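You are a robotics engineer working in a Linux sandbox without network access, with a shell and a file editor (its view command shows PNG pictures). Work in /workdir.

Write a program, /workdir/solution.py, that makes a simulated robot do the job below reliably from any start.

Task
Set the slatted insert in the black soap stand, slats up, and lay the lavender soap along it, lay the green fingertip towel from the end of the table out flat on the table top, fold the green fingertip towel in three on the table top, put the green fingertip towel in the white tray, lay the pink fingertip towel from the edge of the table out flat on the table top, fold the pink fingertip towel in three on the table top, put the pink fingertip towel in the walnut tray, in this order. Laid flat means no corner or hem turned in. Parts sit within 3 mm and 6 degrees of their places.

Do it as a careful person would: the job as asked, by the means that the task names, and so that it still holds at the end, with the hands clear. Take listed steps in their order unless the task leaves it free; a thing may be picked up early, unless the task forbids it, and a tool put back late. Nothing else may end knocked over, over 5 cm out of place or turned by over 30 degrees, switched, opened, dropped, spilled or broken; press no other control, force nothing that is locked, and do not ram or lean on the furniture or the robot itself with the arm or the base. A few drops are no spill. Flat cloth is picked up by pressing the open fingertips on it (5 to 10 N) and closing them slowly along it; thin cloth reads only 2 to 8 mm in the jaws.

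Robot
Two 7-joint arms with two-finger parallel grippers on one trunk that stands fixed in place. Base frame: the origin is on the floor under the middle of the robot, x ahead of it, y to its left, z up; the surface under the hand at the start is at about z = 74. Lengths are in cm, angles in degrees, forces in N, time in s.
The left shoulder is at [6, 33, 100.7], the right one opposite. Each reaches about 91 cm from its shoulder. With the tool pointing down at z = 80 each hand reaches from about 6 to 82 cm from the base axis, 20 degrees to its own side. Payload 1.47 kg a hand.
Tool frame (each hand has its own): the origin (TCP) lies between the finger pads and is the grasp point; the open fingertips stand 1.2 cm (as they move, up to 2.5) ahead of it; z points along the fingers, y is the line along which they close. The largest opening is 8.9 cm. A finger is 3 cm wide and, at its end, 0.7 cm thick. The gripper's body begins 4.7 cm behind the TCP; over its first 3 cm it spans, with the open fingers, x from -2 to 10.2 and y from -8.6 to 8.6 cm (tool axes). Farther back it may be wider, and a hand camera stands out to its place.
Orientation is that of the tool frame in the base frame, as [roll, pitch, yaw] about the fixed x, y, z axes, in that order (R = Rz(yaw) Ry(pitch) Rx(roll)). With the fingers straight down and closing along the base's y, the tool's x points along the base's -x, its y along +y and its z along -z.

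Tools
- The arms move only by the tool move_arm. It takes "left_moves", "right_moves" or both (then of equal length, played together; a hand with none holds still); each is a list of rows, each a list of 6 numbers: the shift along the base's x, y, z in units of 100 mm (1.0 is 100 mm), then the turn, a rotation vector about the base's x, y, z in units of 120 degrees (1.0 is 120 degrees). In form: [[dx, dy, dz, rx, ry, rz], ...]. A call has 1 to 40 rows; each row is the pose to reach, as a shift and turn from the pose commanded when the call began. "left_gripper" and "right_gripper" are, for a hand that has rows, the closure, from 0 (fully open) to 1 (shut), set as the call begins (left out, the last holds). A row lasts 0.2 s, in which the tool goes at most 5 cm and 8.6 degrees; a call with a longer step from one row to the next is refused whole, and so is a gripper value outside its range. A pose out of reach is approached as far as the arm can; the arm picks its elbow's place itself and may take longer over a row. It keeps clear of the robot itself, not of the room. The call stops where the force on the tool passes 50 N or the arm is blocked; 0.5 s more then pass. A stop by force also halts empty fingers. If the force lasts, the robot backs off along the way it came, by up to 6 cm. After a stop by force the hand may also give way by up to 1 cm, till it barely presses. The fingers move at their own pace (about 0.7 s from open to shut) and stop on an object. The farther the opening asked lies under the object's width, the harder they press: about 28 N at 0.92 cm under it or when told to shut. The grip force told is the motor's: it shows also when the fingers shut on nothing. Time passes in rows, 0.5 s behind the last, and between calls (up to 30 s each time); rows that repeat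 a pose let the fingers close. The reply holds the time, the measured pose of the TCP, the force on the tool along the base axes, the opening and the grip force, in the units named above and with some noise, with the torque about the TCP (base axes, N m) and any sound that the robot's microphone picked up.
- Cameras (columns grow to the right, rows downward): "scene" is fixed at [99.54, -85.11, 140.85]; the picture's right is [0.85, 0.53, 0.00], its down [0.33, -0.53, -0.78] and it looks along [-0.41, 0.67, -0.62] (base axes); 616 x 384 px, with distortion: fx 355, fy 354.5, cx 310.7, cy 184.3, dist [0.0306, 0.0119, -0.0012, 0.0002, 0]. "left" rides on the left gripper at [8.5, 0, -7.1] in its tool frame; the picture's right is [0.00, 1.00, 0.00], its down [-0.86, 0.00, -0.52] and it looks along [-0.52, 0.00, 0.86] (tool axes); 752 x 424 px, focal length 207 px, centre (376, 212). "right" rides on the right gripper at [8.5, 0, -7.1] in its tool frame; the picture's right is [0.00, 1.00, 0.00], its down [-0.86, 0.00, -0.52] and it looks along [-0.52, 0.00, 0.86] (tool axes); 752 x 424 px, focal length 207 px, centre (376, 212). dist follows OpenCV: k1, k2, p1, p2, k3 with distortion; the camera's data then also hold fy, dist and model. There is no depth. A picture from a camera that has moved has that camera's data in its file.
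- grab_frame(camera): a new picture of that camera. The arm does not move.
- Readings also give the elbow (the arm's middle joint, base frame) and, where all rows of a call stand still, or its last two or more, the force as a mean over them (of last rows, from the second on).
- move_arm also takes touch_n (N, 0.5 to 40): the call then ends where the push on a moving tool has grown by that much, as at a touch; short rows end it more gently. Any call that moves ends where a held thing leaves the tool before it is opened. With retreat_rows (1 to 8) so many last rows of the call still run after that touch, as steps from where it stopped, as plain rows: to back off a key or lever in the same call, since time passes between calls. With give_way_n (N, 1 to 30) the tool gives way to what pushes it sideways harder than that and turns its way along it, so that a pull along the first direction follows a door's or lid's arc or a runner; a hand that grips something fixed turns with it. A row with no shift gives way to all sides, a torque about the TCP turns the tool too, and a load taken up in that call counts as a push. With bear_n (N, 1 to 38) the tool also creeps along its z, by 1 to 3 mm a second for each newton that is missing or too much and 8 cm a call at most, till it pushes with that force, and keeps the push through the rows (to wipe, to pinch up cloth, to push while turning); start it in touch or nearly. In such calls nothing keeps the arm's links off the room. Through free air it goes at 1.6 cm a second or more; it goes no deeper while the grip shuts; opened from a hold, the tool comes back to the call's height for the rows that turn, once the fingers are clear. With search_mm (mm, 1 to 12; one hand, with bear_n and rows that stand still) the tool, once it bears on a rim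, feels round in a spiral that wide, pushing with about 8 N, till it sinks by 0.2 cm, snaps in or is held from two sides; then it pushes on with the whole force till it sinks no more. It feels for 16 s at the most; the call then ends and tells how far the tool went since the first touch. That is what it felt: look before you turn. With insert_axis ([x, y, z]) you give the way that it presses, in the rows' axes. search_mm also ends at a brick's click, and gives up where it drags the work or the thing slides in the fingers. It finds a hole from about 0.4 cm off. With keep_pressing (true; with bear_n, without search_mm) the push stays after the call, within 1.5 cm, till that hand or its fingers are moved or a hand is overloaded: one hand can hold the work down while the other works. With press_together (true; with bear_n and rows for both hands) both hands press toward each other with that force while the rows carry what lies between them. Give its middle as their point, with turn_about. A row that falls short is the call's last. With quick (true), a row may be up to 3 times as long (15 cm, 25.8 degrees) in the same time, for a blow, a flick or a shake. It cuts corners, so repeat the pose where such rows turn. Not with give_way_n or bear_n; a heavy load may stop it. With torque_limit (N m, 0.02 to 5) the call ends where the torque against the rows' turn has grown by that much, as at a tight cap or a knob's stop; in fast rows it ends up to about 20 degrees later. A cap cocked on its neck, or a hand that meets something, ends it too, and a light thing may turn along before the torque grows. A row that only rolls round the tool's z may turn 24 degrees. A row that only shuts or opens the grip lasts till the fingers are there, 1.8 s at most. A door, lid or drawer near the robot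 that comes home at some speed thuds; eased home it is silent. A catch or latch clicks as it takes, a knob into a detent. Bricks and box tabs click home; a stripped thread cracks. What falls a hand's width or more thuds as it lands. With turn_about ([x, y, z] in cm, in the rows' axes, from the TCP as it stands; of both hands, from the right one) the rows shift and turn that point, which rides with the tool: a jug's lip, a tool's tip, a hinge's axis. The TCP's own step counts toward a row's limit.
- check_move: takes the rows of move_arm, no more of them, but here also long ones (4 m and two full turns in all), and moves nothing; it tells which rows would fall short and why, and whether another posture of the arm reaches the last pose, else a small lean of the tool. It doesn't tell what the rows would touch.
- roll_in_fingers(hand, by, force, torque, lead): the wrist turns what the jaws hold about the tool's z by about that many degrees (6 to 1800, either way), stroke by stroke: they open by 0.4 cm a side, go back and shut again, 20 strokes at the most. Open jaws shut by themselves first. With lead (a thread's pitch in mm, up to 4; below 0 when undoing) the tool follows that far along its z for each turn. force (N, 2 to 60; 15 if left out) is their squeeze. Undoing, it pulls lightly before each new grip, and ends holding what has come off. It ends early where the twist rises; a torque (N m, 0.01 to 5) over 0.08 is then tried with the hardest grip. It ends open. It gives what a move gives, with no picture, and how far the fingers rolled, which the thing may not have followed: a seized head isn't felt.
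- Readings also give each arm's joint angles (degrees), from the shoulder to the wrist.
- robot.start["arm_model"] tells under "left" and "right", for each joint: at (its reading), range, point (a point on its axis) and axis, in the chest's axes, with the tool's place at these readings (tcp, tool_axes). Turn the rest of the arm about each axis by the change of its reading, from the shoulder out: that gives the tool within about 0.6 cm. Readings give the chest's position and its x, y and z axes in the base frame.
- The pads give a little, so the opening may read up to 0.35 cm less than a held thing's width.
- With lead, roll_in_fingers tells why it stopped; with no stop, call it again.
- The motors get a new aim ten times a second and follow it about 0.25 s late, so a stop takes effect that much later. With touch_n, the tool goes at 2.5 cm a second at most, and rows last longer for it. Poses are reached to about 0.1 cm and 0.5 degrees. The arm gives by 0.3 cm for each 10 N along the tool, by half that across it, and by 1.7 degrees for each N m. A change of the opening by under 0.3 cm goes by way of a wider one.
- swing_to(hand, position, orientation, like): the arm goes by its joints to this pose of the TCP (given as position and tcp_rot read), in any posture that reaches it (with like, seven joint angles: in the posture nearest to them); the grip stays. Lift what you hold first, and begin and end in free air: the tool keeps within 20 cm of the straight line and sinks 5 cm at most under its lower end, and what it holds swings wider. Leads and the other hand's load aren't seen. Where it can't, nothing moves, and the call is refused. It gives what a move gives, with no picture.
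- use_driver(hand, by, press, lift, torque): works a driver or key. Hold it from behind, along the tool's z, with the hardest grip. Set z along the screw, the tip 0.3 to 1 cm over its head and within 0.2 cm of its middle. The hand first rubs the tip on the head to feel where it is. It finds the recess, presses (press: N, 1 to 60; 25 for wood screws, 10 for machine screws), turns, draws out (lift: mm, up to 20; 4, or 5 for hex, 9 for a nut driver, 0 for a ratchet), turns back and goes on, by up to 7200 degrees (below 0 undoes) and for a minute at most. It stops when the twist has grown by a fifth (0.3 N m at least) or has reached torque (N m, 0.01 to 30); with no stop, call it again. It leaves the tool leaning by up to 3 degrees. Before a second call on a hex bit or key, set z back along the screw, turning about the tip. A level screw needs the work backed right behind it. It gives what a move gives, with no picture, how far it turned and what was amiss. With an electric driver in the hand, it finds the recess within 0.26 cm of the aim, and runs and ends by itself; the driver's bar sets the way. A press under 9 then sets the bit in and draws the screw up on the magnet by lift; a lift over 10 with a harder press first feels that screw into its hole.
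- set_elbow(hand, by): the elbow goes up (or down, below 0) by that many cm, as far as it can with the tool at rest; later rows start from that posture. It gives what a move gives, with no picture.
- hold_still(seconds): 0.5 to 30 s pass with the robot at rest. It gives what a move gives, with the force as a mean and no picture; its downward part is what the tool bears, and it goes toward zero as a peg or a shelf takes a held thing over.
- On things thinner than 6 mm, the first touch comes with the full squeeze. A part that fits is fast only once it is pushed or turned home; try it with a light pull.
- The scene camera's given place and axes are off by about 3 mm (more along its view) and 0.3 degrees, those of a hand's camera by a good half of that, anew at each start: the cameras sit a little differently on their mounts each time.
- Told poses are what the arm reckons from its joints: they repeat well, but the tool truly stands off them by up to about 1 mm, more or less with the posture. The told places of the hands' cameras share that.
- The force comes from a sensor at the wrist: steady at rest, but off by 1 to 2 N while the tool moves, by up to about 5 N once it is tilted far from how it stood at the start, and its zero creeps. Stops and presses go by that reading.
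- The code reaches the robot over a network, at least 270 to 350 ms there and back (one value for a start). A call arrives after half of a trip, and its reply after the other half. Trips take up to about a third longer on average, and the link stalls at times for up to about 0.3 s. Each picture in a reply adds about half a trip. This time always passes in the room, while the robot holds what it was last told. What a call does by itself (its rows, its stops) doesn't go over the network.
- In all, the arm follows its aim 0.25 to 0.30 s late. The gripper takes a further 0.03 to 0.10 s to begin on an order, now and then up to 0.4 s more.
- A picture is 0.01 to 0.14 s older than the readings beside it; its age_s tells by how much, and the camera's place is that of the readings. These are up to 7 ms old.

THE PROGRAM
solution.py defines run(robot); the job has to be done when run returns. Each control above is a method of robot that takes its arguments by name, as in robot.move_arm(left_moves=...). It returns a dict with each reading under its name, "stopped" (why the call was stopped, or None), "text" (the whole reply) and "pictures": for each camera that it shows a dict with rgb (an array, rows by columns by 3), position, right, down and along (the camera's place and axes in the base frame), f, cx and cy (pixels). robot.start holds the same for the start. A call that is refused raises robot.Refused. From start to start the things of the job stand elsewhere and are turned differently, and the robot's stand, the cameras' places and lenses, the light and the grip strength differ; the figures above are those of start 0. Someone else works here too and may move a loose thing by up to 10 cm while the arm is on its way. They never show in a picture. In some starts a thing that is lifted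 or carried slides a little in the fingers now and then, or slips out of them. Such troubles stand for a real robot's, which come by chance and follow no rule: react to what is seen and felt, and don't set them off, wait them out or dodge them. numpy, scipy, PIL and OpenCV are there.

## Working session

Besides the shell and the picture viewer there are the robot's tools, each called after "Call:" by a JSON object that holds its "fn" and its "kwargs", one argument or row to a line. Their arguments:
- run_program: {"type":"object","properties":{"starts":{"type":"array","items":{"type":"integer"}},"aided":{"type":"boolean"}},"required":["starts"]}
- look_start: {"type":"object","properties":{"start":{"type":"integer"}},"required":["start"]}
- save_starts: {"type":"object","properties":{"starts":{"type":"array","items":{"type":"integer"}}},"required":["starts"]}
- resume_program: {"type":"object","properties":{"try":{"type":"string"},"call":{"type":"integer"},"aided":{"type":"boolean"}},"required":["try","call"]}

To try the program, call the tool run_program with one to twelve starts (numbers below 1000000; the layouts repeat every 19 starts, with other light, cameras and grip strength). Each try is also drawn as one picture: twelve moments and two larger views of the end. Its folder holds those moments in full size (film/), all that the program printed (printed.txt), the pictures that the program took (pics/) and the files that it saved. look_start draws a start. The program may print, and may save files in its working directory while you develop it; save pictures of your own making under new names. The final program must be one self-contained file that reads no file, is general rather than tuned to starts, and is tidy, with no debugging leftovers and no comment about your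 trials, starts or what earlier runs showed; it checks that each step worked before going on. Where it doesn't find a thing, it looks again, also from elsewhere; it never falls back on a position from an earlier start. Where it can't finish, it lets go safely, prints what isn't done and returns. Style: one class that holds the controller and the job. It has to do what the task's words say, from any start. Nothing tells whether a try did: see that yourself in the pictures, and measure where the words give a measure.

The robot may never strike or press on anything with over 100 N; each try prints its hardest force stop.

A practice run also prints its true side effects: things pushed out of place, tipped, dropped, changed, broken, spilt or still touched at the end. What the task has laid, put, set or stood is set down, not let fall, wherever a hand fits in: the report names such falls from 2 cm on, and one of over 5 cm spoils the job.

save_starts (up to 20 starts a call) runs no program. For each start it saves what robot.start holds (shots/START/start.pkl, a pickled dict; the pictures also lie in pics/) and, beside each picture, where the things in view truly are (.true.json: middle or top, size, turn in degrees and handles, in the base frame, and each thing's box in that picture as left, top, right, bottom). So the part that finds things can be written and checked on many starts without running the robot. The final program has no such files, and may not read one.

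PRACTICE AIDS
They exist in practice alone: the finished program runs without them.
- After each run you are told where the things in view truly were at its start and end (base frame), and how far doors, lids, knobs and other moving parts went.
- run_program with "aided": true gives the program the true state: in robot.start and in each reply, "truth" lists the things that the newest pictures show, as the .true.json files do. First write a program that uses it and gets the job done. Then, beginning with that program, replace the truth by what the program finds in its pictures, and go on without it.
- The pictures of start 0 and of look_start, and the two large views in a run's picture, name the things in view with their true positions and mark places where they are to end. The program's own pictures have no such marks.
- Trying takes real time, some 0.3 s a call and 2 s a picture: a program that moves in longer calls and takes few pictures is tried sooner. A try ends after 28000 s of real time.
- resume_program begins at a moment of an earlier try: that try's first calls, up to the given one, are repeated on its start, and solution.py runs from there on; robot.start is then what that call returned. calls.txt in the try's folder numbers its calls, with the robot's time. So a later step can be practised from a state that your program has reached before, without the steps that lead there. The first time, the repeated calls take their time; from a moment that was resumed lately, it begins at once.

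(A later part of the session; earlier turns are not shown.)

Call:
{"fn": "run_program", "kwargs": {
  "starts": [57,58,59,60,61,62,63,64,65,66,67,68],
  "aided": true
}}

```text
start 57: the program crashed; ended at 408 s after 152 calls; force stops 0; side effects: towel green is still touched; picture: runs/011_start57/film.png
truly, at the start (base frame, cm): slatted insert middle [81.0, 1.1, 74.8], turned 19.0 degrees; lavender soap middle [64.5, -19.9, 75.1], turned -33.0 degrees; fingertip towel middle [63.7, 25.4, 76.5], its own corners [[68.5, 24.6, 74.3], [63.5, 16.5, 74.3], [56.8, 17.4, 74.3], [71.7, 29.7, 74.3]], 23% lying open; table top top [70.0, -30.5, 74.0], turned -90.0 degrees; tray white top [54.7, -52.9, 74.6], turned -2.0 degrees; fingertip towel middle [40.0, 23.2, 76.0], its own corners [[43.3, 30.8, 74.3], [49.0, 22.9, 74.3], [28.0, 18.2, 74.3], [41.1, 28.5, 76.7]], 34% lying open; tray walnut top [48.0, -33.2, 74.6], turned 2.0 degrees; walnut tray middle [48.0, -33.2, 75.3], turned 2.0 degrees; soap stand middle [67.0, -8.5, 74.9], turned -90.0 degrees
truly, at the end (base frame, cm): slatted insert middle [67.0, -8.5, 75.8], turned 90.0 degrees; lavender soap middle [67.1, -8.4, 77.8], turned 90.0 degrees; fingertip towel middle [49.9, 0.8, 94.7], its own corners [[56.0, 3.4, 78.7], [47.7, -6.4, 103.2], [51.3, -2.5, 108.1], [49.3, -1.4, 79.8]], 13% lying open; table top top [70.0, -30.5, 74.0], turned -90.0 degrees; tray white top [54.7, -52.9, 74.6], turned -2.0 degrees; fingertip towel middle [40.0, 23.2, 76.0], its own corners [[43.3, 30.8, 74.3], [49.0, 22.9, 74.3], [28.0, 18.2, 74.3], [41.1, 28.5, 76.8]], 34% lying open; tray walnut top [48.0, -33.2, 74.6], turned 2.0 degrees; soap stand middle [67.0, -8.5, 74.9], turned -90.0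 degrees
True 91
True 350
Traceback (most recent call last):
  File "solution.py", line 795, in run
    J.carry(ring, 'ME'[k // 3 % 2])
    ~~~~~~~^^^^^^^^^^^^^^^^^^^^^^^^
  File "solution.py", line 780, in carry
    self.move({'right': [[*(place[:2] - 4 * direction(a + 90)), 15], [*(place[:2] + 6 * direction(a + 90)), h + 7]]}, speed=14); self.picture('scene')
                                                                                                                                 ~~~~~~~~~~~~^^^^^^^^^
  File "solution.py", line 208, in picture
    return dict(self.call("grab_frame", camera=hand)["pictures"][hand], gap=self.gap(hand))
                                                                            ~~~~~~~~^^^^^^
  File "solution.py", line 99, in gap
    return self.state[hand + "_finger_gap"]
           ~~~~~~~~~~^^^^^^^^^^^^^^^^^^^^^^
KeyError: 'scene_finger_gap'

start 58: the program crashed; ended at 392 s after 152 calls; force stops 0; side effects: towel green is still touched; picture: runs/011_start58/film.png
truly, at the start (base frame, cm): slatted insert middle [58.0, -18.4, 74.8], turned 95.0 degrees; lavender soap middle [72.3, 10.1, 75.1], turned 106.0 degrees; fingertip towel middle [63.7, 25.4, 76.5], its own corners [[68.5, 24.6, 74.3], [63.5, 16.5, 74.3], [56.8, 17.4, 74.3], [71.7, 29.7, 74.3]], 23% lying open; table top top [70.0, -30.5, 74.0], turned -90.0 degrees; tray white top [52.0, -53.9, 74.6], turned 0.0 degrees; fingertip towel middle [40.0, 23.2, 76.0], its own corners [[43.3, 30.8, 74.3], [49.0, 22.9, 74.3], [28.0, 18.2, 74.3], [41.1, 28.5, 76.7]], 34% lying open; tray walnut top [49.9, -34.3, 74.6], turned -5.0 degrees; walnut tray middle [49.9, -34.3, 75.3], turned -5.0 degrees; soap stand middle [67.0, -8.5, 74.9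], turned -90.0 degrees
truly, at the end (base frame, cm): slatted insert middle [67.0, -8.5, 75.8], turned 90.0 degrees; lavender soap middle [67.1, -8.4, 77.8], turned -90.0 degrees; fingertip towel middle [49.8, 2.3, 93.7], its own corners [[49.1, -1.2, 106.8], [47.3, -0.7, 102.5], [52.8, 4.1, 79.3], [52.6, 0.9, 80.5]], 13% lying open; table top top [70.0, -30.5, 74.0], turned -90.0 degrees; tray white top [52.0, -53.9, 74.6], turned 0.0 degrees; fingertip towel middle [40.0, 23.2, 76.0], its own corners [[43.3, 30.8, 74.3], [49.0, 22.9, 74.3], [28.0, 18.2, 74.3], [41.1, 28.5, 76.8]], 34% lying open; tray walnut top [49.9, -34.3, 74.6], turned -5.0 degrees; soap stand middle [67.0, -8.5, 74.9], turned -90.0 degrees
True 86
True 337
Traceback (most recent call last):
  File "solution.py", line 795, in run
    J.carry(ring, 'ME'[k // 3 % 2])
    ~~~~~~~^^^^^^^^^^^^^^^^^^^^^^^^
  File "solution.py", line 780, in carry
    self.move({'right': [[*(place[:2] - 4 * direction(a + 90)), 15], [*(place[:2] + 6 * direction(a + 90)), h + 7]]}, speed=14); self.picture('scene')
                                                                                                                                 ~~~~~~~~~~~~^^^^^^^^^
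  File "solution.py", line 208, in picture
    return dict(self.call("grab_frame", camera=hand)["pictures"][hand], gap=self.gap(hand))
                                                                            ~~~~~~~~^^^^^^
  File "solution.py", line 99, in gap
    return self.state[hand + "_finger_gap"]
           ~~~~~~~~~~^^^^^^^^^^^^^^^^^^^^^^
KeyError: 'scene_finger_gap'

start 59: the program crashed; ended at 423 s after 157 calls; force stops 0; side effects: towel green is still touched; picture: runs/011_start59/film.png
truly, at the start (base frame, cm): slatted insert middle [55.8, 15.3, 74.8], turned 2.0 degrees; lavender soap middle [61.6, -9.9, 75.1], turned 27.0 degrees; fingertip towel middle [63.7, 35.3, 76.6], its own corners [[68.6, 34.6, 74.3], [63.5, 26.5, 74.3], [57.0, 27.3, 74.3], [71.7, 39.7, 74.3]], 23% lying open; table top top [70.0, -20.5, 74.0], turned -90.0 degrees; tray white top [51.9, -42.3, 74.6], turned -2.0 degrees; fingertip towel middle [45.8, 35.6, 75.8], its own corners [[48.6, 43.1, 74.3], [54.6, 33.4, 74.2], [33.9, 33.1, 74.3], [46.8, 40.4, 77.2]], 37% lying open; tray walnut top [50.4, -24.0, 74.6], turned -5.0 degrees; walnut tray middle [50.4, -24.0, 75.3], turned -5.0 degrees; soap stand middle [67.0, 1.5, 74.9], turned -90.0 degrees; white tray middle [51.9, -42.3, 75.3], turned -2.0 degrees
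truly, at the end (base frame, cm): slatted insert middle [67.0, 1.4, 75.8], turned -90.0 degrees; lavender soap middle [67.0, 1.4, 77.8], turned 91.0 degrees; fingertip towel middle [52.5, 13.0, 93.1], its own corners [[54.7, 11.2, 104.3], [54.9, 11.3, 105.7], [51.0, 12.6, 79.5], [54.6, 12.0, 77.8]], 10% lying open; table top top [70.0, -20.5, 74.0], turned -90.0 degrees; tray white top [51.9, -42.3, 74.6], turned -2.0 degrees; fingertip towel middle [45.8, 35.6, 75.8], its own corners [[48.7, 43.1, 74.3], [55.5, 33.8, 74.3], [33.9, 33.1, 74.3], [46.8, 40.4, 77.2]], 37% lying open; tray walnut top [50.4, -24.0, 74.6], turned -5.0 degrees; soap stand middle [67.0, 1.5, 74.9], turned -90.0 degrees
True 72
True 364
Traceback (most recent call last):
  File "solution.py", line 795, in run
    J.carry(ring, 'ME'[k // 3 % 2])
    ~~~~~~~^^^^^^^^^^^^^^^^^^^^^^^^
  File "solution.py", line 780, in carry
    self.move({'right': [[*(place[:2] - 4 * direction(a + 90)), 15], [*(place[:2] + 6 * direction(a + 90)), h + 7]]}, speed=14); self.picture('scene')
                                                                                                                                 ~~~~~~~~~~~~^^^^^^^^^
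  File "solution.py", line 208, in picture
    return dict(self.call("grab_frame", camera=hand)["pictures"][hand], gap=self.gap(hand))
                                                                            ~~~~~~~~^^^^^^
  File "solution.py", line 99, in gap
    return self.state[hand + "_finger_gap"]
           ~~~~~~~~~~^^^^^^^^^^^^^^^^^^^^^^
KeyError: 'scene_finger_gap'

start 60: the program crashed; ended at 537 s after 210 calls; force stops 0; side effects: towel green is still touched; picture: runs/011_start60/film.png
truly, at the start (base frame, cm): slatted insert middle [79.4, 11.5, 74.8], turned 10.0 degrees; lavender soap middle [70.8, -9.5, 75.1], turned 151.0 degrees; fingertip towel middle [58.7, 30.4, 76.5], its own corners [[63.5, 29.6, 74.3], [58.5, 21.5, 74.3], [51.8, 22.4, 74.3], [66.7, 34.7, 74.3]], 23% lying open; table top top [65.0, -25.5, 74.0], turned -90.0 degrees; tray white top [49.1, -48.5, 74.6], turned -5.0 degrees; fingertip towel middle [35.0, 28.2, 76.0], its own corners [[38.3, 35.8, 74.3], [44.0, 27.9, 74.3], [23.0, 23.2, 74.3], [36.1, 33.5, 76.7]], 34% lying open; tray walnut top [44.9, -28.6, 74.6], turned 1.0 degrees; walnut tray middle [44.9, -28.6, 75.3], turned 1.0 degrees; soap stand middle [62.0, -3.5, 74.9], turned -90.0 degrees; white tray middle [49.1, -48.5, 75.3], turned -5.0 degrees
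truly, at the end (base frame, cm): slatted insert middle [62.0, -3.5, 75.8], turned 90.0 degrees; lavender soap middle [62.0, -3.5, 77.8], turned -90.0 degrees; fingertip towel middle [44.7, 4.9, 93.3], its own corners [[41.0, 6.8, 77.5], [34.4, 6.2, 101.1], [42.7, 2.2, 101.2], [51.0, 7.2, 77.8]], 12% lying open; table top top [65.0, -25.5, 74.0], turned -90.0 degrees; tray white top [49.1, -48.5, 74.6], turned -5.0 degrees; fingertip towel middle [35.0, 28.2, 76.0], its own corners [[38.3, 35.8, 74.3], [44.0, 27.9, 74.3], [23.0, 23.2, 74.3], [36.1, 33.5, 76.7]], 34% lying open; tray walnut top [44.9, -28.6, 74.6], turned 1.0 degrees; soap stand middle [62.0, -3.5, 74.9], turned -90.0 degrees
True 133
True 478
Traceback (most recent call last):
  File "solution.py", line 795, in run
    J.carry(ring, 'ME'[k // 3 % 2])
    ~~~~~~~^^^^^^^^^^^^^^^^^^^^^^^^
  File "solution.py", line 780, in carry
    self.move({'right': [[*(place[:2] - 4 * direction(a + 90)), 15], [*(place[:2] + 6 * direction(a + 90)), h + 7]]}, speed=14); self.picture('scene')
                                                                                                                                 ~~~~~~~~~~~~^^^^^^^^^
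  File "solution.py", line 208, in picture
    return dict(self.call("grab_frame", camera=hand)["pictures"][hand], gap=self.gap(hand))
                                                                            ~~~~~~~~^^^^^^
  File "solution.py", line 99, in gap
    return self.state[hand + "_finger_gap"]
           ~~~~~~~~~~^^^^^^^^^^^^^^^^^^^^^^
KeyError: 'scene_finger_gap'

start 61: the program ran to its end; ended at 839 s after 321 calls; force stops 0; side effects: none; picture: runs/011_start61/film.png
truly, at the start (base frame, cm): slatted insert middle [50.8, 7.8, 74.8], turned 95.0 degrees; lavender soap middle [73.0, -6.9, 75.1], turned 41.0 degrees; fingertip towel middle [58.7, 30.4, 76.5], its own corners [[63.5, 29.6, 74.3], [58.5, 21.5, 74.3], [51.8, 22.4, 74.3], [66.7, 34.7, 74.3]], 23% lying open; table top top [65.0, -25.5, 74.0], turned -90.0 degrees; tray white top [44.0, -47.4, 74.6], turned 5.0 degrees; fingertip towel middle [35.0, 28.2, 76.0], its own corners [[38.3, 35.8, 74.3], [44.0, 27.9, 74.3], [23.0, 23.2, 74.3], [36.1, 33.5, 76.7]], 34% lying open; tray walnut top [42.4, -28.3, 74.6], turned 3.0 degrees; walnut tray middle [42.4, -28.3, 75.3], turned 3.0 degrees; soap stand middle [62.0, -3.5, 74.9], turned -90.0 degrees; white tray middle [44.0, -47.4, 75.3], turned 5.0 degrees
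truly, at the end (base frame, cm): slatted insert middle [62.1, -3.7, 75.8], turned 90.0 degrees; lavender soap middle [62.2, -3.9, 77.8], turned -90.0 degrees; fingertip towel middle [46.8, 0.2, 74.9], its own corners [[54.1, 6.7, 75.7], [50.0, -14.2, 76.3], [39.6, -14.7, 74.3], [36.9, 14.0, 74.3]], 64% lying open; table top top [65.0, -25.5, 74.0], turned -90.0 degrees; tray white top [44.0, -47.4, 74.6], turned 5.0 degrees; fingertip towel middle [35.0, 28.2, 76.0], its own corners [[38.3, 35.8, 74.3], [44.0, 27.9, 74.3], [23.0, 23.2, 74.3], [36.1, 33.5, 76.8]], 34% lying open; tray walnut top [42.4, -28.3, 74.6], turned 3.0 degrees; soap stand middle [62.0, -3.5, 74.9], turned -90.0 degrees; walnut tray middle [42.4, -28.3, 75.3], turned 3.0 degrees
True 114
False 838

start 62: the program crashed; ended at 715 s after 273 calls; force stops 0; side effects: towel green is still touched; picture: runs/011_start62/film.png
truly, at the start (base frame, cm): slatted insert middle [61.5, 18.3, 74.8], turned -45.0 degrees; lavender soap middle [76.0, 10.2, 75.1], turned 77.0 degrees; fingertip towel middle [63.7, 35.4, 76.5], its own corners [[68.5, 34.6, 74.3], [63.5, 26.5, 74.3], [56.8, 27.4, 74.3], [71.7, 39.7, 74.3]], 23% lying open; table top top [70.0, -20.5, 74.0], turned -90.0 degrees; tray white top [52.7, -42.6, 74.6], turned 3.0 degrees; fingertip towel middle [40.0, 33.2, 76.0], its own corners [[43.3, 40.8, 74.3], [49.0, 32.9, 74.3], [28.0, 28.2, 74.3], [41.1, 38.5, 76.7]], 34% lying open; tray walnut top [50.4, -22.9, 74.6], turned 7.0 degrees; walnut tray middle [50.4, -22.9, 75.3], turned 7.0 degrees; soap stand middle [67.0, 1.5, 74.9], turned -90.0 degrees
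truly, at the end (base frame, cm): slatted insert middle [67.0, 1.4, 75.8], turned -90.0 degrees; lavender soap middle [67.0, 1.3, 77.8], turned -90.0 degrees; fingertip towel middle [44.1, 11.5, 94.0], its own corners [[51.0, 8.3, 103.9], [43.3, 8.4, 104.0], [46.2, 9.1, 80.5], [50.5, 14.5, 81.2]], 13% lying open; table top top [70.0, -20.5, 74.0], turned -90.0 degrees; tray white top [52.7, -42.6, 74.6], turned 3.0 degrees; fingertip towel middle [40.0, 33.2, 76.0], its own corners [[43.3, 40.8, 74.3], [49.0, 32.9, 74.3], [27.9, 28.3, 74.3], [41.1, 38.5, 76.8]], 34% lying open; tray walnut top [50.4, -22.9, 74.6], turned 7.0 degrees; soap stand middle [67.0, 1.5, 74.9], turned -90.0 degrees
True 83
True 659
Traceback (most recent call last):
  File "solution.py", line 795, in run
    J.carry(ring, 'ME'[k // 3 % 2])
    ~~~~~~~^^^^^^^^^^^^^^^^^^^^^^^^
  File "solution.py", line 780, in carry
    self.move({'right': [[*(place[:2] - 4 * direction(a + 90)), 15], [*(place[:2] + 6 * direction(a + 90)), h + 7]]}, speed=14); self.picture('scene')
                                                                                                                                 ~~~~~~~~~~~~^^^^^^^^^
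  File "solution.py", line 208, in picture
    return dict(self.call("grab_frame", camera=hand)["pictures"][hand], gap=self.gap(hand))
                                                                            ~~~~~~~~^^^^^^
  File "solution.py", line 99, in gap
    return self.state[hand + "_finger_gap"]
           ~~~~~~~~~~^^^^^^^^^^^^^^^^^^^^^^
KeyError: 'scene_finger_gap'

start 63: the program crashed; ended at 285 s after 114 calls; force stops 0; side effects: towel green on the floor; picture: runs/011_start63/film.png
truly, at the start (base frame, cm): slatted insert middle [58.6, 11.9, 74.8], turned -173.0 degrees; lavender soap middle [60.3, -15.9, 75.1], turned 179.0 degrees; fingertip towel middle [58.7, 30.4, 76.5], its own corners [[63.5, 29.6, 74.3], [58.5, 21.5, 74.3], [51.8, 22.4, 74.3], [66.7, 34.7, 74.3]], 23% lying open; table top top [65.0, -25.5, 74.0], turned -90.0 degrees; tray white top [47.8, -47.3, 74.6], turned 1.0 degrees; fingertip towel middle [40.1, 32.0, 75.9], its own corners [[41.8, 39.4, 74.3], [49.5, 31.0, 74.3], [27.6, 28.3, 74.3], [40.6, 37.1, 77.5]], 35% lying open; tray walnut top [44.8, -29.6, 74.6], turned -2.0 degrees; walnut tray middle [44.8, -29.6, 75.3], turned -2.0 degrees; soap stand middle [62.0, -3.5, 74.9], turned -90.0 degrees; white tray middle [47.8, -47.3, 75.3], turned 1.0 degrees
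truly, at the end (base frame, cm): slatted insert middle [62.0, -3.5, 75.8], turned 90.0 degrees; lavender soap middle [61.9, -3.6, 77.8], turned -90.0 degrees; table top top [65.0, -25.5, 74.0], turned -90.0 degrees; tray white top [47.8, -47.3, 74.6], turned 1.0 degrees; fingertip towel middle [40.1, 32.0, 75.9], its own corners [[41.8, 39.4, 74.3], [49.5, 31.0, 74.3], [27.6, 28.3, 74.3], [40.6, 37.1, 77.5]], 35% lying open; tray walnut top [44.8, -29.6, 74.6], turned -2.0 degrees; soap stand middle [62.0, -3.5, 74.9], turned -90.0 degrees; white tray middle [47.8, -47.3, 75.3], turned 1.0 degrees
True 72
Traceback (most recent call last):
  File "solution.py", line 790, in run
    ring = J.lay_flat('green'); print(ring is not None, round(J.state['time']))
  File "solution.py", line 699, in lay_flat
    ring = self.survey(colour)
  File "solution.py", line 588, in survey
    self.look_around(colour)
    ~~~~~~~~~~~~~~~~^^^^^^^^
  File "solution.py", line 368, in look_around
    raise LookupError("cannot find: " + ", ".join(missing))
LookupError: cannot find: green

start 64: the program crashed; ended at 586 s after 236 calls; force stops 0; side effects: towel green is still touched; picture: runs/011_start64/film.png
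truly, at the start (base frame, cm): slatted insert middle [79.6, 5.3, 74.8], turned 53.0 degrees; lavender soap middle [57.4, 2.6, 75.1], turned -6.0 degrees; fingertip towel middle [63.7, 35.3, 76.5], its own corners [[68.6, 34.5, 74.3], [63.5, 26.4, 74.3], [56.8, 27.4, 74.3], [71.7, 39.6, 74.3]], 23% lying open; table top top [70.0, -20.5, 74.0], turned -90.0 degrees; tray white top [47.1, -42.2, 74.6], turned 4.0 degrees; fingertip towel middle [40.0, 33.2, 76.0], its own corners [[43.3, 40.8, 74.3], [49.0, 32.9, 74.3], [28.0, 28.2, 74.3], [41.1, 38.4, 76.7]], 34% lying open; tray walnut top [49.6, -22.2, 74.6], turned -2.0 degrees; walnut tray middle [49.6, -22.2, 75.3], turned -2.0 degrees; soap stand middle [67.0, 1.5, 74.9], turned -90.0 degrees; white tray middle [47.1, -42.2, 75.3], turned 4.0 degrees
truly, at the end (base frame, cm): slatted insert middle [66.9, 1.6, 75.8], turned -89.0 degrees; lavender soap middle [66.9, 1.6, 77.8], turned -90.0 degrees; fingertip towel middle [41.7, 9.7, 92.7], its own corners [[47.8, 4.6, 99.7], [43.3, 7.0, 76.3], [47.1, 13.4, 79.6], [44.2, 7.6, 107.5]], 11% lying open; table top top [70.0, -20.5, 74.0], turned -90.0 degrees; tray white top [47.1, -42.2, 74.6], turned 4.0 degrees; fingertip towel middle [40.0, 33.2, 76.0], its own corners [[43.3, 40.8, 74.3], [49.0, 32.8, 74.3], [28.0, 28.2, 74.3], [41.1, 38.4, 76.8]], 34% lying open; tray walnut top [49.6, -22.2, 74.6], turned -2.0 degrees; soap stand middle [66.9, 1.5, 74.9], turned -89.0 degrees
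True 180
True 552
Traceback (most recent call last):
  File "solution.py", line 795, in run
    J.carry(ring, 'ME'[k // 3 % 2])
    ~~~~~~~^^^^^^^^^^^^^^^^^^^^^^^^
  File "solution.py", line 780, in carry
    self.move({'right': [[*(place[:2] - 4 * direction(a + 90)), 15], [*(place[:2] + 6 * direction(a + 90)), h + 7]]}, speed=14); self.picture('scene')
                                                                                                                                 ~~~~~~~~~~~~^^^^^^^^^
  File "solution.py", line 208, in picture
    return dict(self.call("grab_frame", camera=hand)["pictures"][hand], gap=self.gap(hand))
                                                                            ~~~~~~~~^^^^^^
  File "solution.py", line 99, in gap
    return self.state[hand + "_finger_gap"]
           ~~~~~~~~~~^^^^^^^^^^^^^^^^^^^^^^
KeyError: 'scene_finger_gap'

start 65: the program crashed; ended at 581 s after 225 calls; force stops 0; side effects: towel green is still touched; picture: runs/011_start65/film.png
truly, at the start (base frame, cm): slatted insert middle [81.8, 9.1, 74.8], turned -71.0 degrees; lavender soap middle [60.2, 12.8, 75.1], turned 88.0 degrees; fingertip towel middle [63.7, 35.3, 76.5], its own corners [[68.6, 34.5, 74.3], [63.5, 26.4, 74.3], [56.8, 27.4, 74.3], [71.7, 39.6, 74.3]], 23% lying open; table top top [70.0, -20.5, 74.0], turned -90.0 degrees; tray white top [53.1, -43.8, 74.6], turned 0.0 degrees; fingertip towel middle [44.6, 33.1, 75.9], its own corners [[48.2, 40.7, 74.3], [54.2, 32.7, 74.3], [32.6, 30.2, 74.3], [41.7, 46.8, 74.3]], 40% lying open; tray walnut top [51.0, -23.2, 74.6], turned -6.0 degrees; walnut tray middle [51.0, -23.2, 75.3], turned -6.0 degrees; soap stand middle [67.0, 1.5, 74.9], turned -90.0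 degrees; white tray middle [53.1, -43.8, 75.3], turned 0.0 degrees
truly, at the end (base frame, cm): slatted insert middle [67.1, 1.5, 75.8], turned -90.0 degrees; lavender soap middle [67.1, 1.5, 77.8], turned 90.0 degrees; fingertip towel middle [49.8, 6.9, 86.2], its own corners [[50.0, 11.7, 83.7], [52.1, 3.3, 82.6], [45.6, 2.5, 74.3], [45.8, 9.9, 74.3]], 18% lying open; table top top [70.0, -20.5, 74.0], turned -90.0 degrees; tray white top [53.1, -43.8, 74.6], turned 0.0 degrees; fingertip towel middle [44.6, 33.1, 75.9], its own corners [[48.2, 40.7, 74.3], [54.3, 32.5, 74.3], [32.6, 30.2, 74.3], [41.7, 46.8, 74.3]], 40% lying open; tray walnut top [51.0, -23.2, 74.6], turned -6.0 degrees; soap stand middle [67.0, 1.5, 74.9], turned -90.0 degrees; walnut tray middle [51.0, -23.2, 75.3], turned -6.0 degrees
True 75
True 526
Traceback (most recent call last):
  File "solution.py", line 795, in run
    J.carry(ring, 'ME'[k // 3 % 2])
    ~~~~~~~^^^^^^^^^^^^^^^^^^^^^^^^
  File "solution.py", line 774, in carry
    self.move({'right': [[*place[:2], 22]]}, speed=12); self.picture('scene')
                                                        ~~~~~~~~~~~~^^^^^^^^^
  File "solution.py", line 208, in picture
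    return dict(self.call("grab_frame", camera=hand)["pictures"][hand], gap=self.gap(hand))
                                                                            ~~~~~~~~^^^^^^
  File "solution.py", line 99, in gap
    return self.state[hand + "_finger_gap"]
           ~~~~~~~~~~^^^^^^^^^^^^^^^^^^^^^^
KeyError: 'scene_finger_gap'

start 66: the program crashed; ended at 478 s after 189 calls; force stops 2, the hardest at 63 N; side effects: towel green is still touched; picture: runs/011_start66/film.png
truly, at the start (base frame, cm): slatted insert middle [63.8, 15.3, 74.8], turned -13.0 degrees; lavender soap middle [71.7, -13.3, 75.1], turned 40.0 degrees; fingertip towel middle [63.7, 35.3, 76.5], its own corners [[68.6, 34.5, 74.3], [63.5, 26.4, 74.3], [56.8, 27.4, 74.3], [71.7, 39.6, 74.3]], 23% lying open; table top top [70.0, -20.5, 74.0], turned -90.0 degrees; tray white top [51.9, -44.0, 74.6], turned 1.0 degrees; fingertip towel middle [40.0, 33.2, 76.0], its own corners [[43.3, 40.8, 74.3], [49.0, 32.9, 74.3], [28.0, 28.2, 74.3], [41.1, 38.4, 76.7]], 34% lying open; tray walnut top [48.5, -25.0, 74.6], turned 0.0 degrees; white tray middle [51.9, -44.0, 75.3], turned 1.0 degrees; blue pyjama top middle [67.4, -75.0, 76.9], its own corners (two of the hem, then the upper outer ends) [[72.2, -77.0, 74.2], [65.6, -76.4, 74.1], [58.8, -77.0, 74.1], [73.9, -71.2, 74.1]], the middle of its top edge [61.9, -73.5, 76.2], 20% lying open; soap stand middle [67.0, 1.5, 74.9], turned -90.0 degrees
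truly, at the end (base frame, cm): slatted insert middle [67.1, 1.5, 75.8], turned -90.0 degrees; lavender soap middle [67.1, 1.3, 77.8], turned 90.0 degrees; fingertip towel middle [34.7, 10.7, 93.3], its own corners [[41.6, 8.2, 105.4], [30.8, 7.4, 103.5], [30.3, 9.2, 78.6], [37.6, 13.2, 80.3]], 10% lying open; table top top [70.0, -20.5, 74.0], turned -90.0 degrees; tray white top [51.9, -44.0, 74.6], turned 1.0 degrees; fingertip towel middle [40.0, 33.2, 76.0], its own corners [[43.3, 40.8, 74.3], [49.0, 32.9, 74.3], [28.0, 28.2, 74.3], [41.1, 38.4, 76.7]], 34% lying open; tray walnut top [48.5, -25.0, 74.6], turned 0.0 degrees
True 66
True 440
Traceback (most recent call last):
  File "solution.py", line 795, in run
    J.carry(ring, 'ME'[k // 3 % 2])
    ~~~~~~~^^^^^^^^^^^^^^^^^^^^^^^^
  File "solution.py", line 780, in carry
    self.move({'right': [[*(place[:2] - 4 * direction(a + 90)), 15], [*(place[:2] + 6 * direction(a + 90)), h + 7]]}, speed=14); self.picture('scene')
                                                                                                                                 ~~~~~~~~~~~~^^^^^^^^^
  File "solution.py", line 208, in picture
    return dict(self.call("grab_frame", camera=hand)["pictures"][hand], gap=self.gap(hand))
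                                                                            ~~~~~~~~^^^^^^
  File "solution.py", line 99, in gap
    return self.state[hand + "_finger_gap"]
           ~~~~~~~~~~^^^^^^^^^^^^^^^^^^^^^^
KeyError: 'scene_finger_gap'

start 67: the program crashed; ended at 529 s after 202 calls; force stops 0; side effects: towel green is still touched; picture: runs/011_start67/film.png
truly, at the start (base frame, cm): slatted insert middle [79.4, 6.1, 74.8], turned -123.0 degrees; lavender soap middle [63.7, -19.5, 75.1], turned 12.0 degrees; fingertip towel middle [63.7, 25.4, 76.5], its own corners [[68.5, 24.6, 74.3], [63.5, 16.5, 74.3], [56.8, 17.4, 74.3], [71.7, 29.7, 74.3]], 23% lying open; table top top [70.0, -30.5, 74.0], turned -90.0 degrees; tray white top [53.6, -52.1, 74.6], turned 0.0 degrees; fingertip towel middle [40.0, 23.2, 76.0], its own corners [[43.3, 30.8, 74.3], [49.0, 22.9, 74.3], [28.0, 18.2, 74.3], [41.1, 28.5, 76.7]], 34% lying open; tray walnut top [46.4, -34.8, 74.6], turned -1.0 degrees; walnut tray middle [46.4, -34.8, 75.3], turned -1.0 degrees; soap stand middle [67.0, -8.5, 74.9], turned -90.0 degrees
truly, at the end (base frame, cm): slatted insert middle [67.0, -8.5, 75.8], turned -90.0 degrees; lavender soap middle [67.1, -8.6, 77.8], turned 90.0 degrees; fingertip towel middle [47.1, 1.6, 95.2], its own corners [[47.7, 1.5, 79.9], [44.3, -0.9, 107.5], [50.0, 0.2, 106.1], [42.0, 1.0, 79.3]], 8% lying open; table top top [70.0, -30.5, 74.0], turned -90.0 degrees; tray white top [53.6, -52.1, 74.6], turned 0.0 degrees; fingertip towel middle [39.9, 23.0, 75.9], its own corners [[43.4, 30.7, 74.3], [49.1, 22.4, 74.3], [28.0, 19.3, 74.3], [40.9, 28.3, 77.1]], 35% lying open; tray walnut top [46.4, -34.8, 74.6], turned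 -1.0 degrees; soap stand middle [67.0, -8.5, 74.9], turned -90.0 degrees
True 105
True 469
Traceback (most recent call last):
  File "solution.py", line 795, in run
    J.carry(ring, 'ME'[k // 3 % 2])
    ~~~~~~~^^^^^^^^^^^^^^^^^^^^^^^^
  File "solution.py", line 780, in carry
    self.move({'right': [[*(place[:2] - 4 * direction(a + 90)), 15], [*(place[:2] + 6 * direction(a + 90)), h + 7]]}, speed=14); self.picture('scene')
                                                                                                                                 ~~~~~~~~~~~~^^^^^^^^^
  File "solution.py", line 208, in picture
    return dict(self.call("grab_frame", camera=hand)["pictures"][hand], gap=self.gap(hand))
                                                                            ~~~~~~~~^^^^^^
  File "solution.py", line 99, in gap
    return self.state[hand + "_finger_gap"]
           ~~~~~~~~~~^^^^^^^^^^^^^^^^^^^^^^
KeyError: 'scene_finger_gap'

start 68: the program ran to its end; ended at 1057 s after 386 calls; force stops 0; side effects: none; picture: runs/011_start68/film.png
truly, at the start (base frame, cm): slatted insert middle [52.8, 18.9, 74.8], turned 79.0 degrees; lavender soap middle [52.6, -2.9, 75.1], turned -159.0 degrees; fingertip towel middle [58.7, 40.4, 76.5], its own corners [[63.5, 39.6, 74.3], [58.5, 31.5, 74.3], [51.8, 32.4, 74.3], [66.7, 44.7, 74.3]], 23% lying open; table top top [65.0, -15.5, 74.0], turned -90.0 degrees; tray white top [48.6, -38.6, 74.6], turned -2.0 degrees; fingertip towel middle [35.0, 38.2, 76.0], its own corners [[38.3, 45.8, 74.3], [44.0, 37.9, 74.3], [23.0, 33.2, 74.3], [36.1, 43.5, 76.7]], 34% lying open; tray walnut top [45.7, -18.3, 74.6], turned 2.0 degrees; soap stand middle [62.0, 6.5, 74.9], turned -90.0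 degrees; walnut tray middle [45.7, -18.3, 75.3], turned 2.0 degrees; white tray middle [48.6, -38.6, 75.3], turned -2.0 degrees
truly, at the end (base frame, cm): slatted insert middle [62.1, 6.6, 75.8], turned 90.0 degrees; lavender soap middle [62.2, 6.6, 77.8], turned -90.0 degrees; fingertip towel middle [47.6, 10.7, 74.6], its own corners [[44.7, 10.5, 74.3], [47.7, -9.1, 74.3], [32.4, 9.1, 74.3], [51.7, 30.5, 74.3]], 76% lying open; table top top [65.0, -15.5, 74.0], turned -90.0 degrees; tray white top [48.6, -38.6, 74.6], turned -2.0 degrees; fingertip towel middle [35.0, 38.2, 76.0], its own corners [[38.3, 45.8, 74.3], [44.0, 37.9, 74.3], [23.0, 33.2, 74.3], [36.1, 43.5, 76.8]], 34% lying open; tray walnut top [45.7, -18.3, 74.6], turned 2.0 degrees; soap stand middle [62.0, 6.5, 74.9], turned -90.0 degrees; walnut tray middle [45.7, -18.3, 75.3], turned 2.0 degrees
True 65
False 1056
```

```bash
cd /workdir; ls; ls runs | tail -30; wc -l src/*.py exp/e9.py; cat src/a_base.py
```

```text
exp
lab.py
pics
runs
shots
solution.py
src
start0
tools
view
009_start19
009_start24
009_start26
009_start27
009_start29
009_start33
009_start36
009_start37
010_start38
010_start39
010_start40
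010_start41
010_start42
010_start43
010_start44
010_start45
010_start46
010_start47
011_start57
011_start58
011_start59
011_start60
011_start61
011_start62
011_start63
011_start64
011_start65
011_start66
011_start67
011_start68
   204 src/a_base.py
   171 src/b_eye.py
   150 src/c_parts.py
   700 src/core.py
   379 src/core_old.py
   175 src/d_cloth.py
    41 src/dev.py
    84 src/eye.py
    54 exp/e9.py
  1958 total
"""Sets up the soap stand, then lays out, folds and puts away the two fingertip towels."""
import itertools

import cv2
import numpy as np
from scipy import ndimage
from scipy.spatial.transform import Rotation

HANDS = ("left", "right")
SIDE = {"left": 1, "right": -1}
SHOULDER = {"left": np.array([6.0, 33.0, 100.7]), "right": np.array([6.0, -33.0, 100.7])}
TABLE = 74.0      # height of the table top
TIP = 2.45        # the shut fingertips stand this far ahead of the TCP
JAWS = 8.88       # largest opening
REACH = 63.0      # largest stretch of an arm, see Job.stretch_of
LONG, SHORT = 30.0, 27.0    # sides of a towel

# Length, width, height and the radius of the edges.
SHAPE = {"stand": (11.2, 7.1, 1.8, 0.3), "insert": (10.0, 5.6, 1.7, 0.05), "soap": (6.8, 4.2, 2.2, 0.6),
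         "walnut tray": (34.5, 14.5, 2.6, 0.3), "white tray": (34.5, 14.5, 2.6, 0.3)}
# Height of a part's foot in the stand, and of the fingertips over its foot when it is gripped.
SEAT = {"insert": 1.0, "soap": 2.7}
GRIP = {"insert": 0.7, "soap": 0.45}
# Tints (log R/G, log B/G, log G) against the wood of the table, and how far they spread.
TINT = {"stand": ((-0.19, 0.36, -0.65), (0.1, 0.18, 0.6)), "soap": ((-0.09, 0.62, 0.08), (0.09, 0.16, 0.4)),
        "walnut tray": ((0.04, 0.22, -0.55), (0.2, 0.12, 0.27)), "white tray": ((-0.22, 0.39, 0.55), (0.1, 0.18, 0.45))}
CLOTH = {"green": np.array([-0.38, 0.15, -0.22]), "pink": np.array([0.09, 0.31, -0.3])}
# Places (x, y) and pitch of the left and the right hand for a look over the whole table.
VIEWPOINTS = (((50, 20, 25), (47, -30, 10)), ((44, 12, 10), (52, -42, 25)), ((54, 0, 25), (45, -55, 10)))


def unit(v):
    return np.asarray(v, float) / max(np.linalg.norm(v), 1e-9)


def distance(a, b):
    return np.linalg.norm(np.asarray(a)[..., :2] - np.asarray(b)[..., :2], axis=-1)


def heading(v):
    return np.degrees(np.arctan2(v[1], v[0]))


def direction(angle):
    return np.array([np.cos(np.radians(angle)), np.sin(np.radians(angle))])


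def wrap(angle, period=360.0):
    return (angle + period / 2) % period - period / 2


def turn(axis, angle):
    return Rotation.from_rotvec(np.radians(angle) * np.asarray(axis, float)).as_matrix()


def box_corners(place, length, width):
    along, across = length / 2 * direction(place[2]), width / 2 * direction(place[2] + 90)
    return place[:2] + np.array([along - across, along + across, across - along, -along - across])


def outside(points, place, length, width):
    """How far the points lie outside a rectangle; below zero inside it."""
    offset = points - place[:2]
    return np.maximum(np.abs(offset @ direction(place[2])) - length / 2, np.abs(offset @ direction(place[2] + 90)) - width / 2)


class Job:
    """The controller and the job.

    A pose is (x, y, height of the fingertips over the table, yaw, pitch); a place is (x, y, heading).
    """

    def __init__(self, robot):
        self.robot = robot
        self.state = robot.start
        self.stance = {h: np.array([SIDE[h] * 180.0, 0.0]) for h in HANDS}    # yaw and pitch, with whole turns kept
        self.holding = set()
        self.places = {}
        self.bounds = None     # near edge, right end and left end of the table
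        self.middle = None     # middle of the free part of the table

    # ------------------------------------------------------------------ moving

    def call(self, name, **args):
        reply = getattr(self.robot, name)(**args)
        if "left_position" in reply:
            self.state = reply
        return reply

    def frame(self, hand):
        return (np.array(self.state[hand + "_position"], float),
                Rotation.from_euler("xyz", self.state[hand + "_tcp_rot"], degrees=True).as_matrix())

    def pose(self, hand):
        position, axes = self.frame(hand)
        return np.r_[position + TIP * axes[:, 2] - [0, 0, TABLE], self.stance[hand]]

    def gap(self, hand):
        return self.state[hand + "_finger_gap"]

    @staticmethod
    def axes_of(pose):
        return turn([0, 0, 1], pose[3]) @ turn([0, 1, 0], pose[4]) @ np.diag([-1.0, 1, -1])

    @staticmethod
    def stretch_of(hand, pose, axes):
        """How far the shoulder is from the wrist's bend when the fingertips are at this pose."""
        arm = np.add(pose[:3], [0, 0, TABLE]) - (24.7 + TIP) * axes[:, 2] - SHOULDER[hand]
        along = arm @ axes[:, 2]
        return np.hypot(along, np.sqrt(max(arm @ arm - along ** 2, 0)) - 7.6)

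    def tool_frame(self, hand, pose):
        """The TCP and the tool's axes for a pose; the tool leans outward as far as the reach needs."""
        tip, axes = pose[:3] + [0, 0, TABLE], self.axes_of(pose)
        if self.stretch_of(hand, pose, axes) > REACH:
            across = unit(np.cross(tip - SHOULDER[hand], [0, 0, 1]))
            low, high = 0.0, 50.0
            for _ in range(10):
                lean = (low + high) / 2
                low, high = (lean, high) if self.stretch_of(hand, pose, turn(across, lean) @ axes) > REACH else (low, lean)
            axes = turn(across, high) @ axes
        return tip - TIP * axes[:, 2], axes

    def rows_for(self, routes, speed):
        """Cuts routes into rows: for each row and hand the TCP, the tool's axes and the stance."""
        last = {h: self.pose(h) for h in routes}
        before = {h: self.frame(h) for h in routes}
        rows = []
        for leg in zip(*routes.values()):
            goal = {h: np.r_[point, last[h][len(point):]] for h, point in zip(routes, leg)}
            steps = int(max(max(np.linalg.norm((goal[h] - last[h])[:3]) / (0.2 * speed),
                                np.linalg.norm((goal[h] - last[h])[3:]) / 8.3) for h in routes)) + 1
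            for share in np.arange(1, steps + 1) / steps:
                pose = {h: last[h] + share * (goal[h] - last[h]) for h in routes}
                after = {h: self.tool_frame(h, pose[h]) for h in routes}
                shift = {h: after[h][0] - before[h][0] for h in routes}
                spin = {h: Rotation.from_matrix(after[h][1] @ before[h][1].T).as_rotvec(degrees=True) for h in routes}
                parts = int(max(max(np.linalg.norm(shift[h]) / 4.95, np.linalg.norm(spin[h]) / 8.5) for h in routes)) + 1
                rows += [{h: (before[h][0] + part * shift[h], turn(spin[h], part) @ before[h][1], pose[h][3:]) for h in routes}
                         for part in np.arange(1, parts + 1) / parts]
                before = after
            last = goal
        return rows

    def move(self, routes, speed=24.0, opening=None, **options):
        """Moves the hands together through their poses (what a pose leaves out stays). True if they got there."""
        rows = self.rows_for(routes, speed)
        origin = {h: self.frame(h) for h in routes}
        for first in range(0, len(rows), 40):
            batch, args = rows[first:first + 40], dict(options)
            for h in routes:
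                args[h + "_moves"] = [((row[h][0] - origin[h][0]) / 10).tolist()
                                      + (Rotation.from_matrix(row[h][1] @ origin[h][1].T).as_rotvec(degrees=True) / 120).tolist()
                                      for row in batch]
                if opening is not None and h not in self.holding:
                    args[h + "_gripper"] = float(np.clip(1 - opening / JAWS, 0, 1))
            reply = self.call("move_arm", **args)
            origin = batch[-1]
            short = reply["stopped"] or "approached as far" in reply["text"]
            if short:
                origin = min(batch, key=lambda row: sum(np.linalg.norm(row[h][0] - self.frame(h)[0])
                                                        + 10 * np.linalg.norm(row[h][1] - self.frame(h)[1]) for h in routes))
            self.stance.update({h: origin[h][2] for h in routes})
            if short:
                return False
        return True

    def jaws(self, hands, opening, rows=3, **options):
        for h in hands:
            options[h + "_moves"] = [[0.0] * 6] * rows
            if opening is not None:
                options[h + "_gripper"] = float(np.clip(1 - opening / JAWS, 0, 1))
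        self.call("move_arm", **options)

    def release(self, hands, opening):
        self.jaws(hands, opening)
        self.holding -= set(hands)

    def travel(self, goals, opening=None, clear=10.0):
        """Takes hands to their goals by way of a clear height; other empty hands go out of the way."""
        goals = {h: goals.get(h) or self.parked(h) for h in HANDS if h in goals or h not in self.holding}
        routes = {}
        for h, goal in goals.items():
            now = self.pose(h)
            rise = max(now[2], clear) if distance(now, goal) > 3 else now[2]
            routes[h] = [[*now[:2], rise], [*goal[:2], max(goal[2], min(rise, clear)), *goal[3:]], goal]
        return self.move(routes, opening=opening)

    def parked(self, hand):
        return [42, np.clip(self.middle[1] + SIDE[hand] * 38, -60, self.bounds[2] - 3), 25, SIDE[hand] * 180, 0]

    @staticmethod
    def yaw_for(hand, closing, near=205):
        """The yaw at which the jaws close along this heading."""
        near *= SIDE[hand]
        return near + wrap(closing - 90 - near, 180)

    def take_posture(self):
        """Brings both arms into an elbow-up posture with the wrists mid-range."""
        for h in HANDS:
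            self.call("swing_to", hand=h, position=[44.0, SIDE[h] * 22.0, 104.0], orientation=[180.0, 0.0, 0.0],
                      like=[16, -18, 0, 125, 0, 73, 16])
            self.stance[h] = np.array([SIDE[h] * 180.0, 0.0])
```

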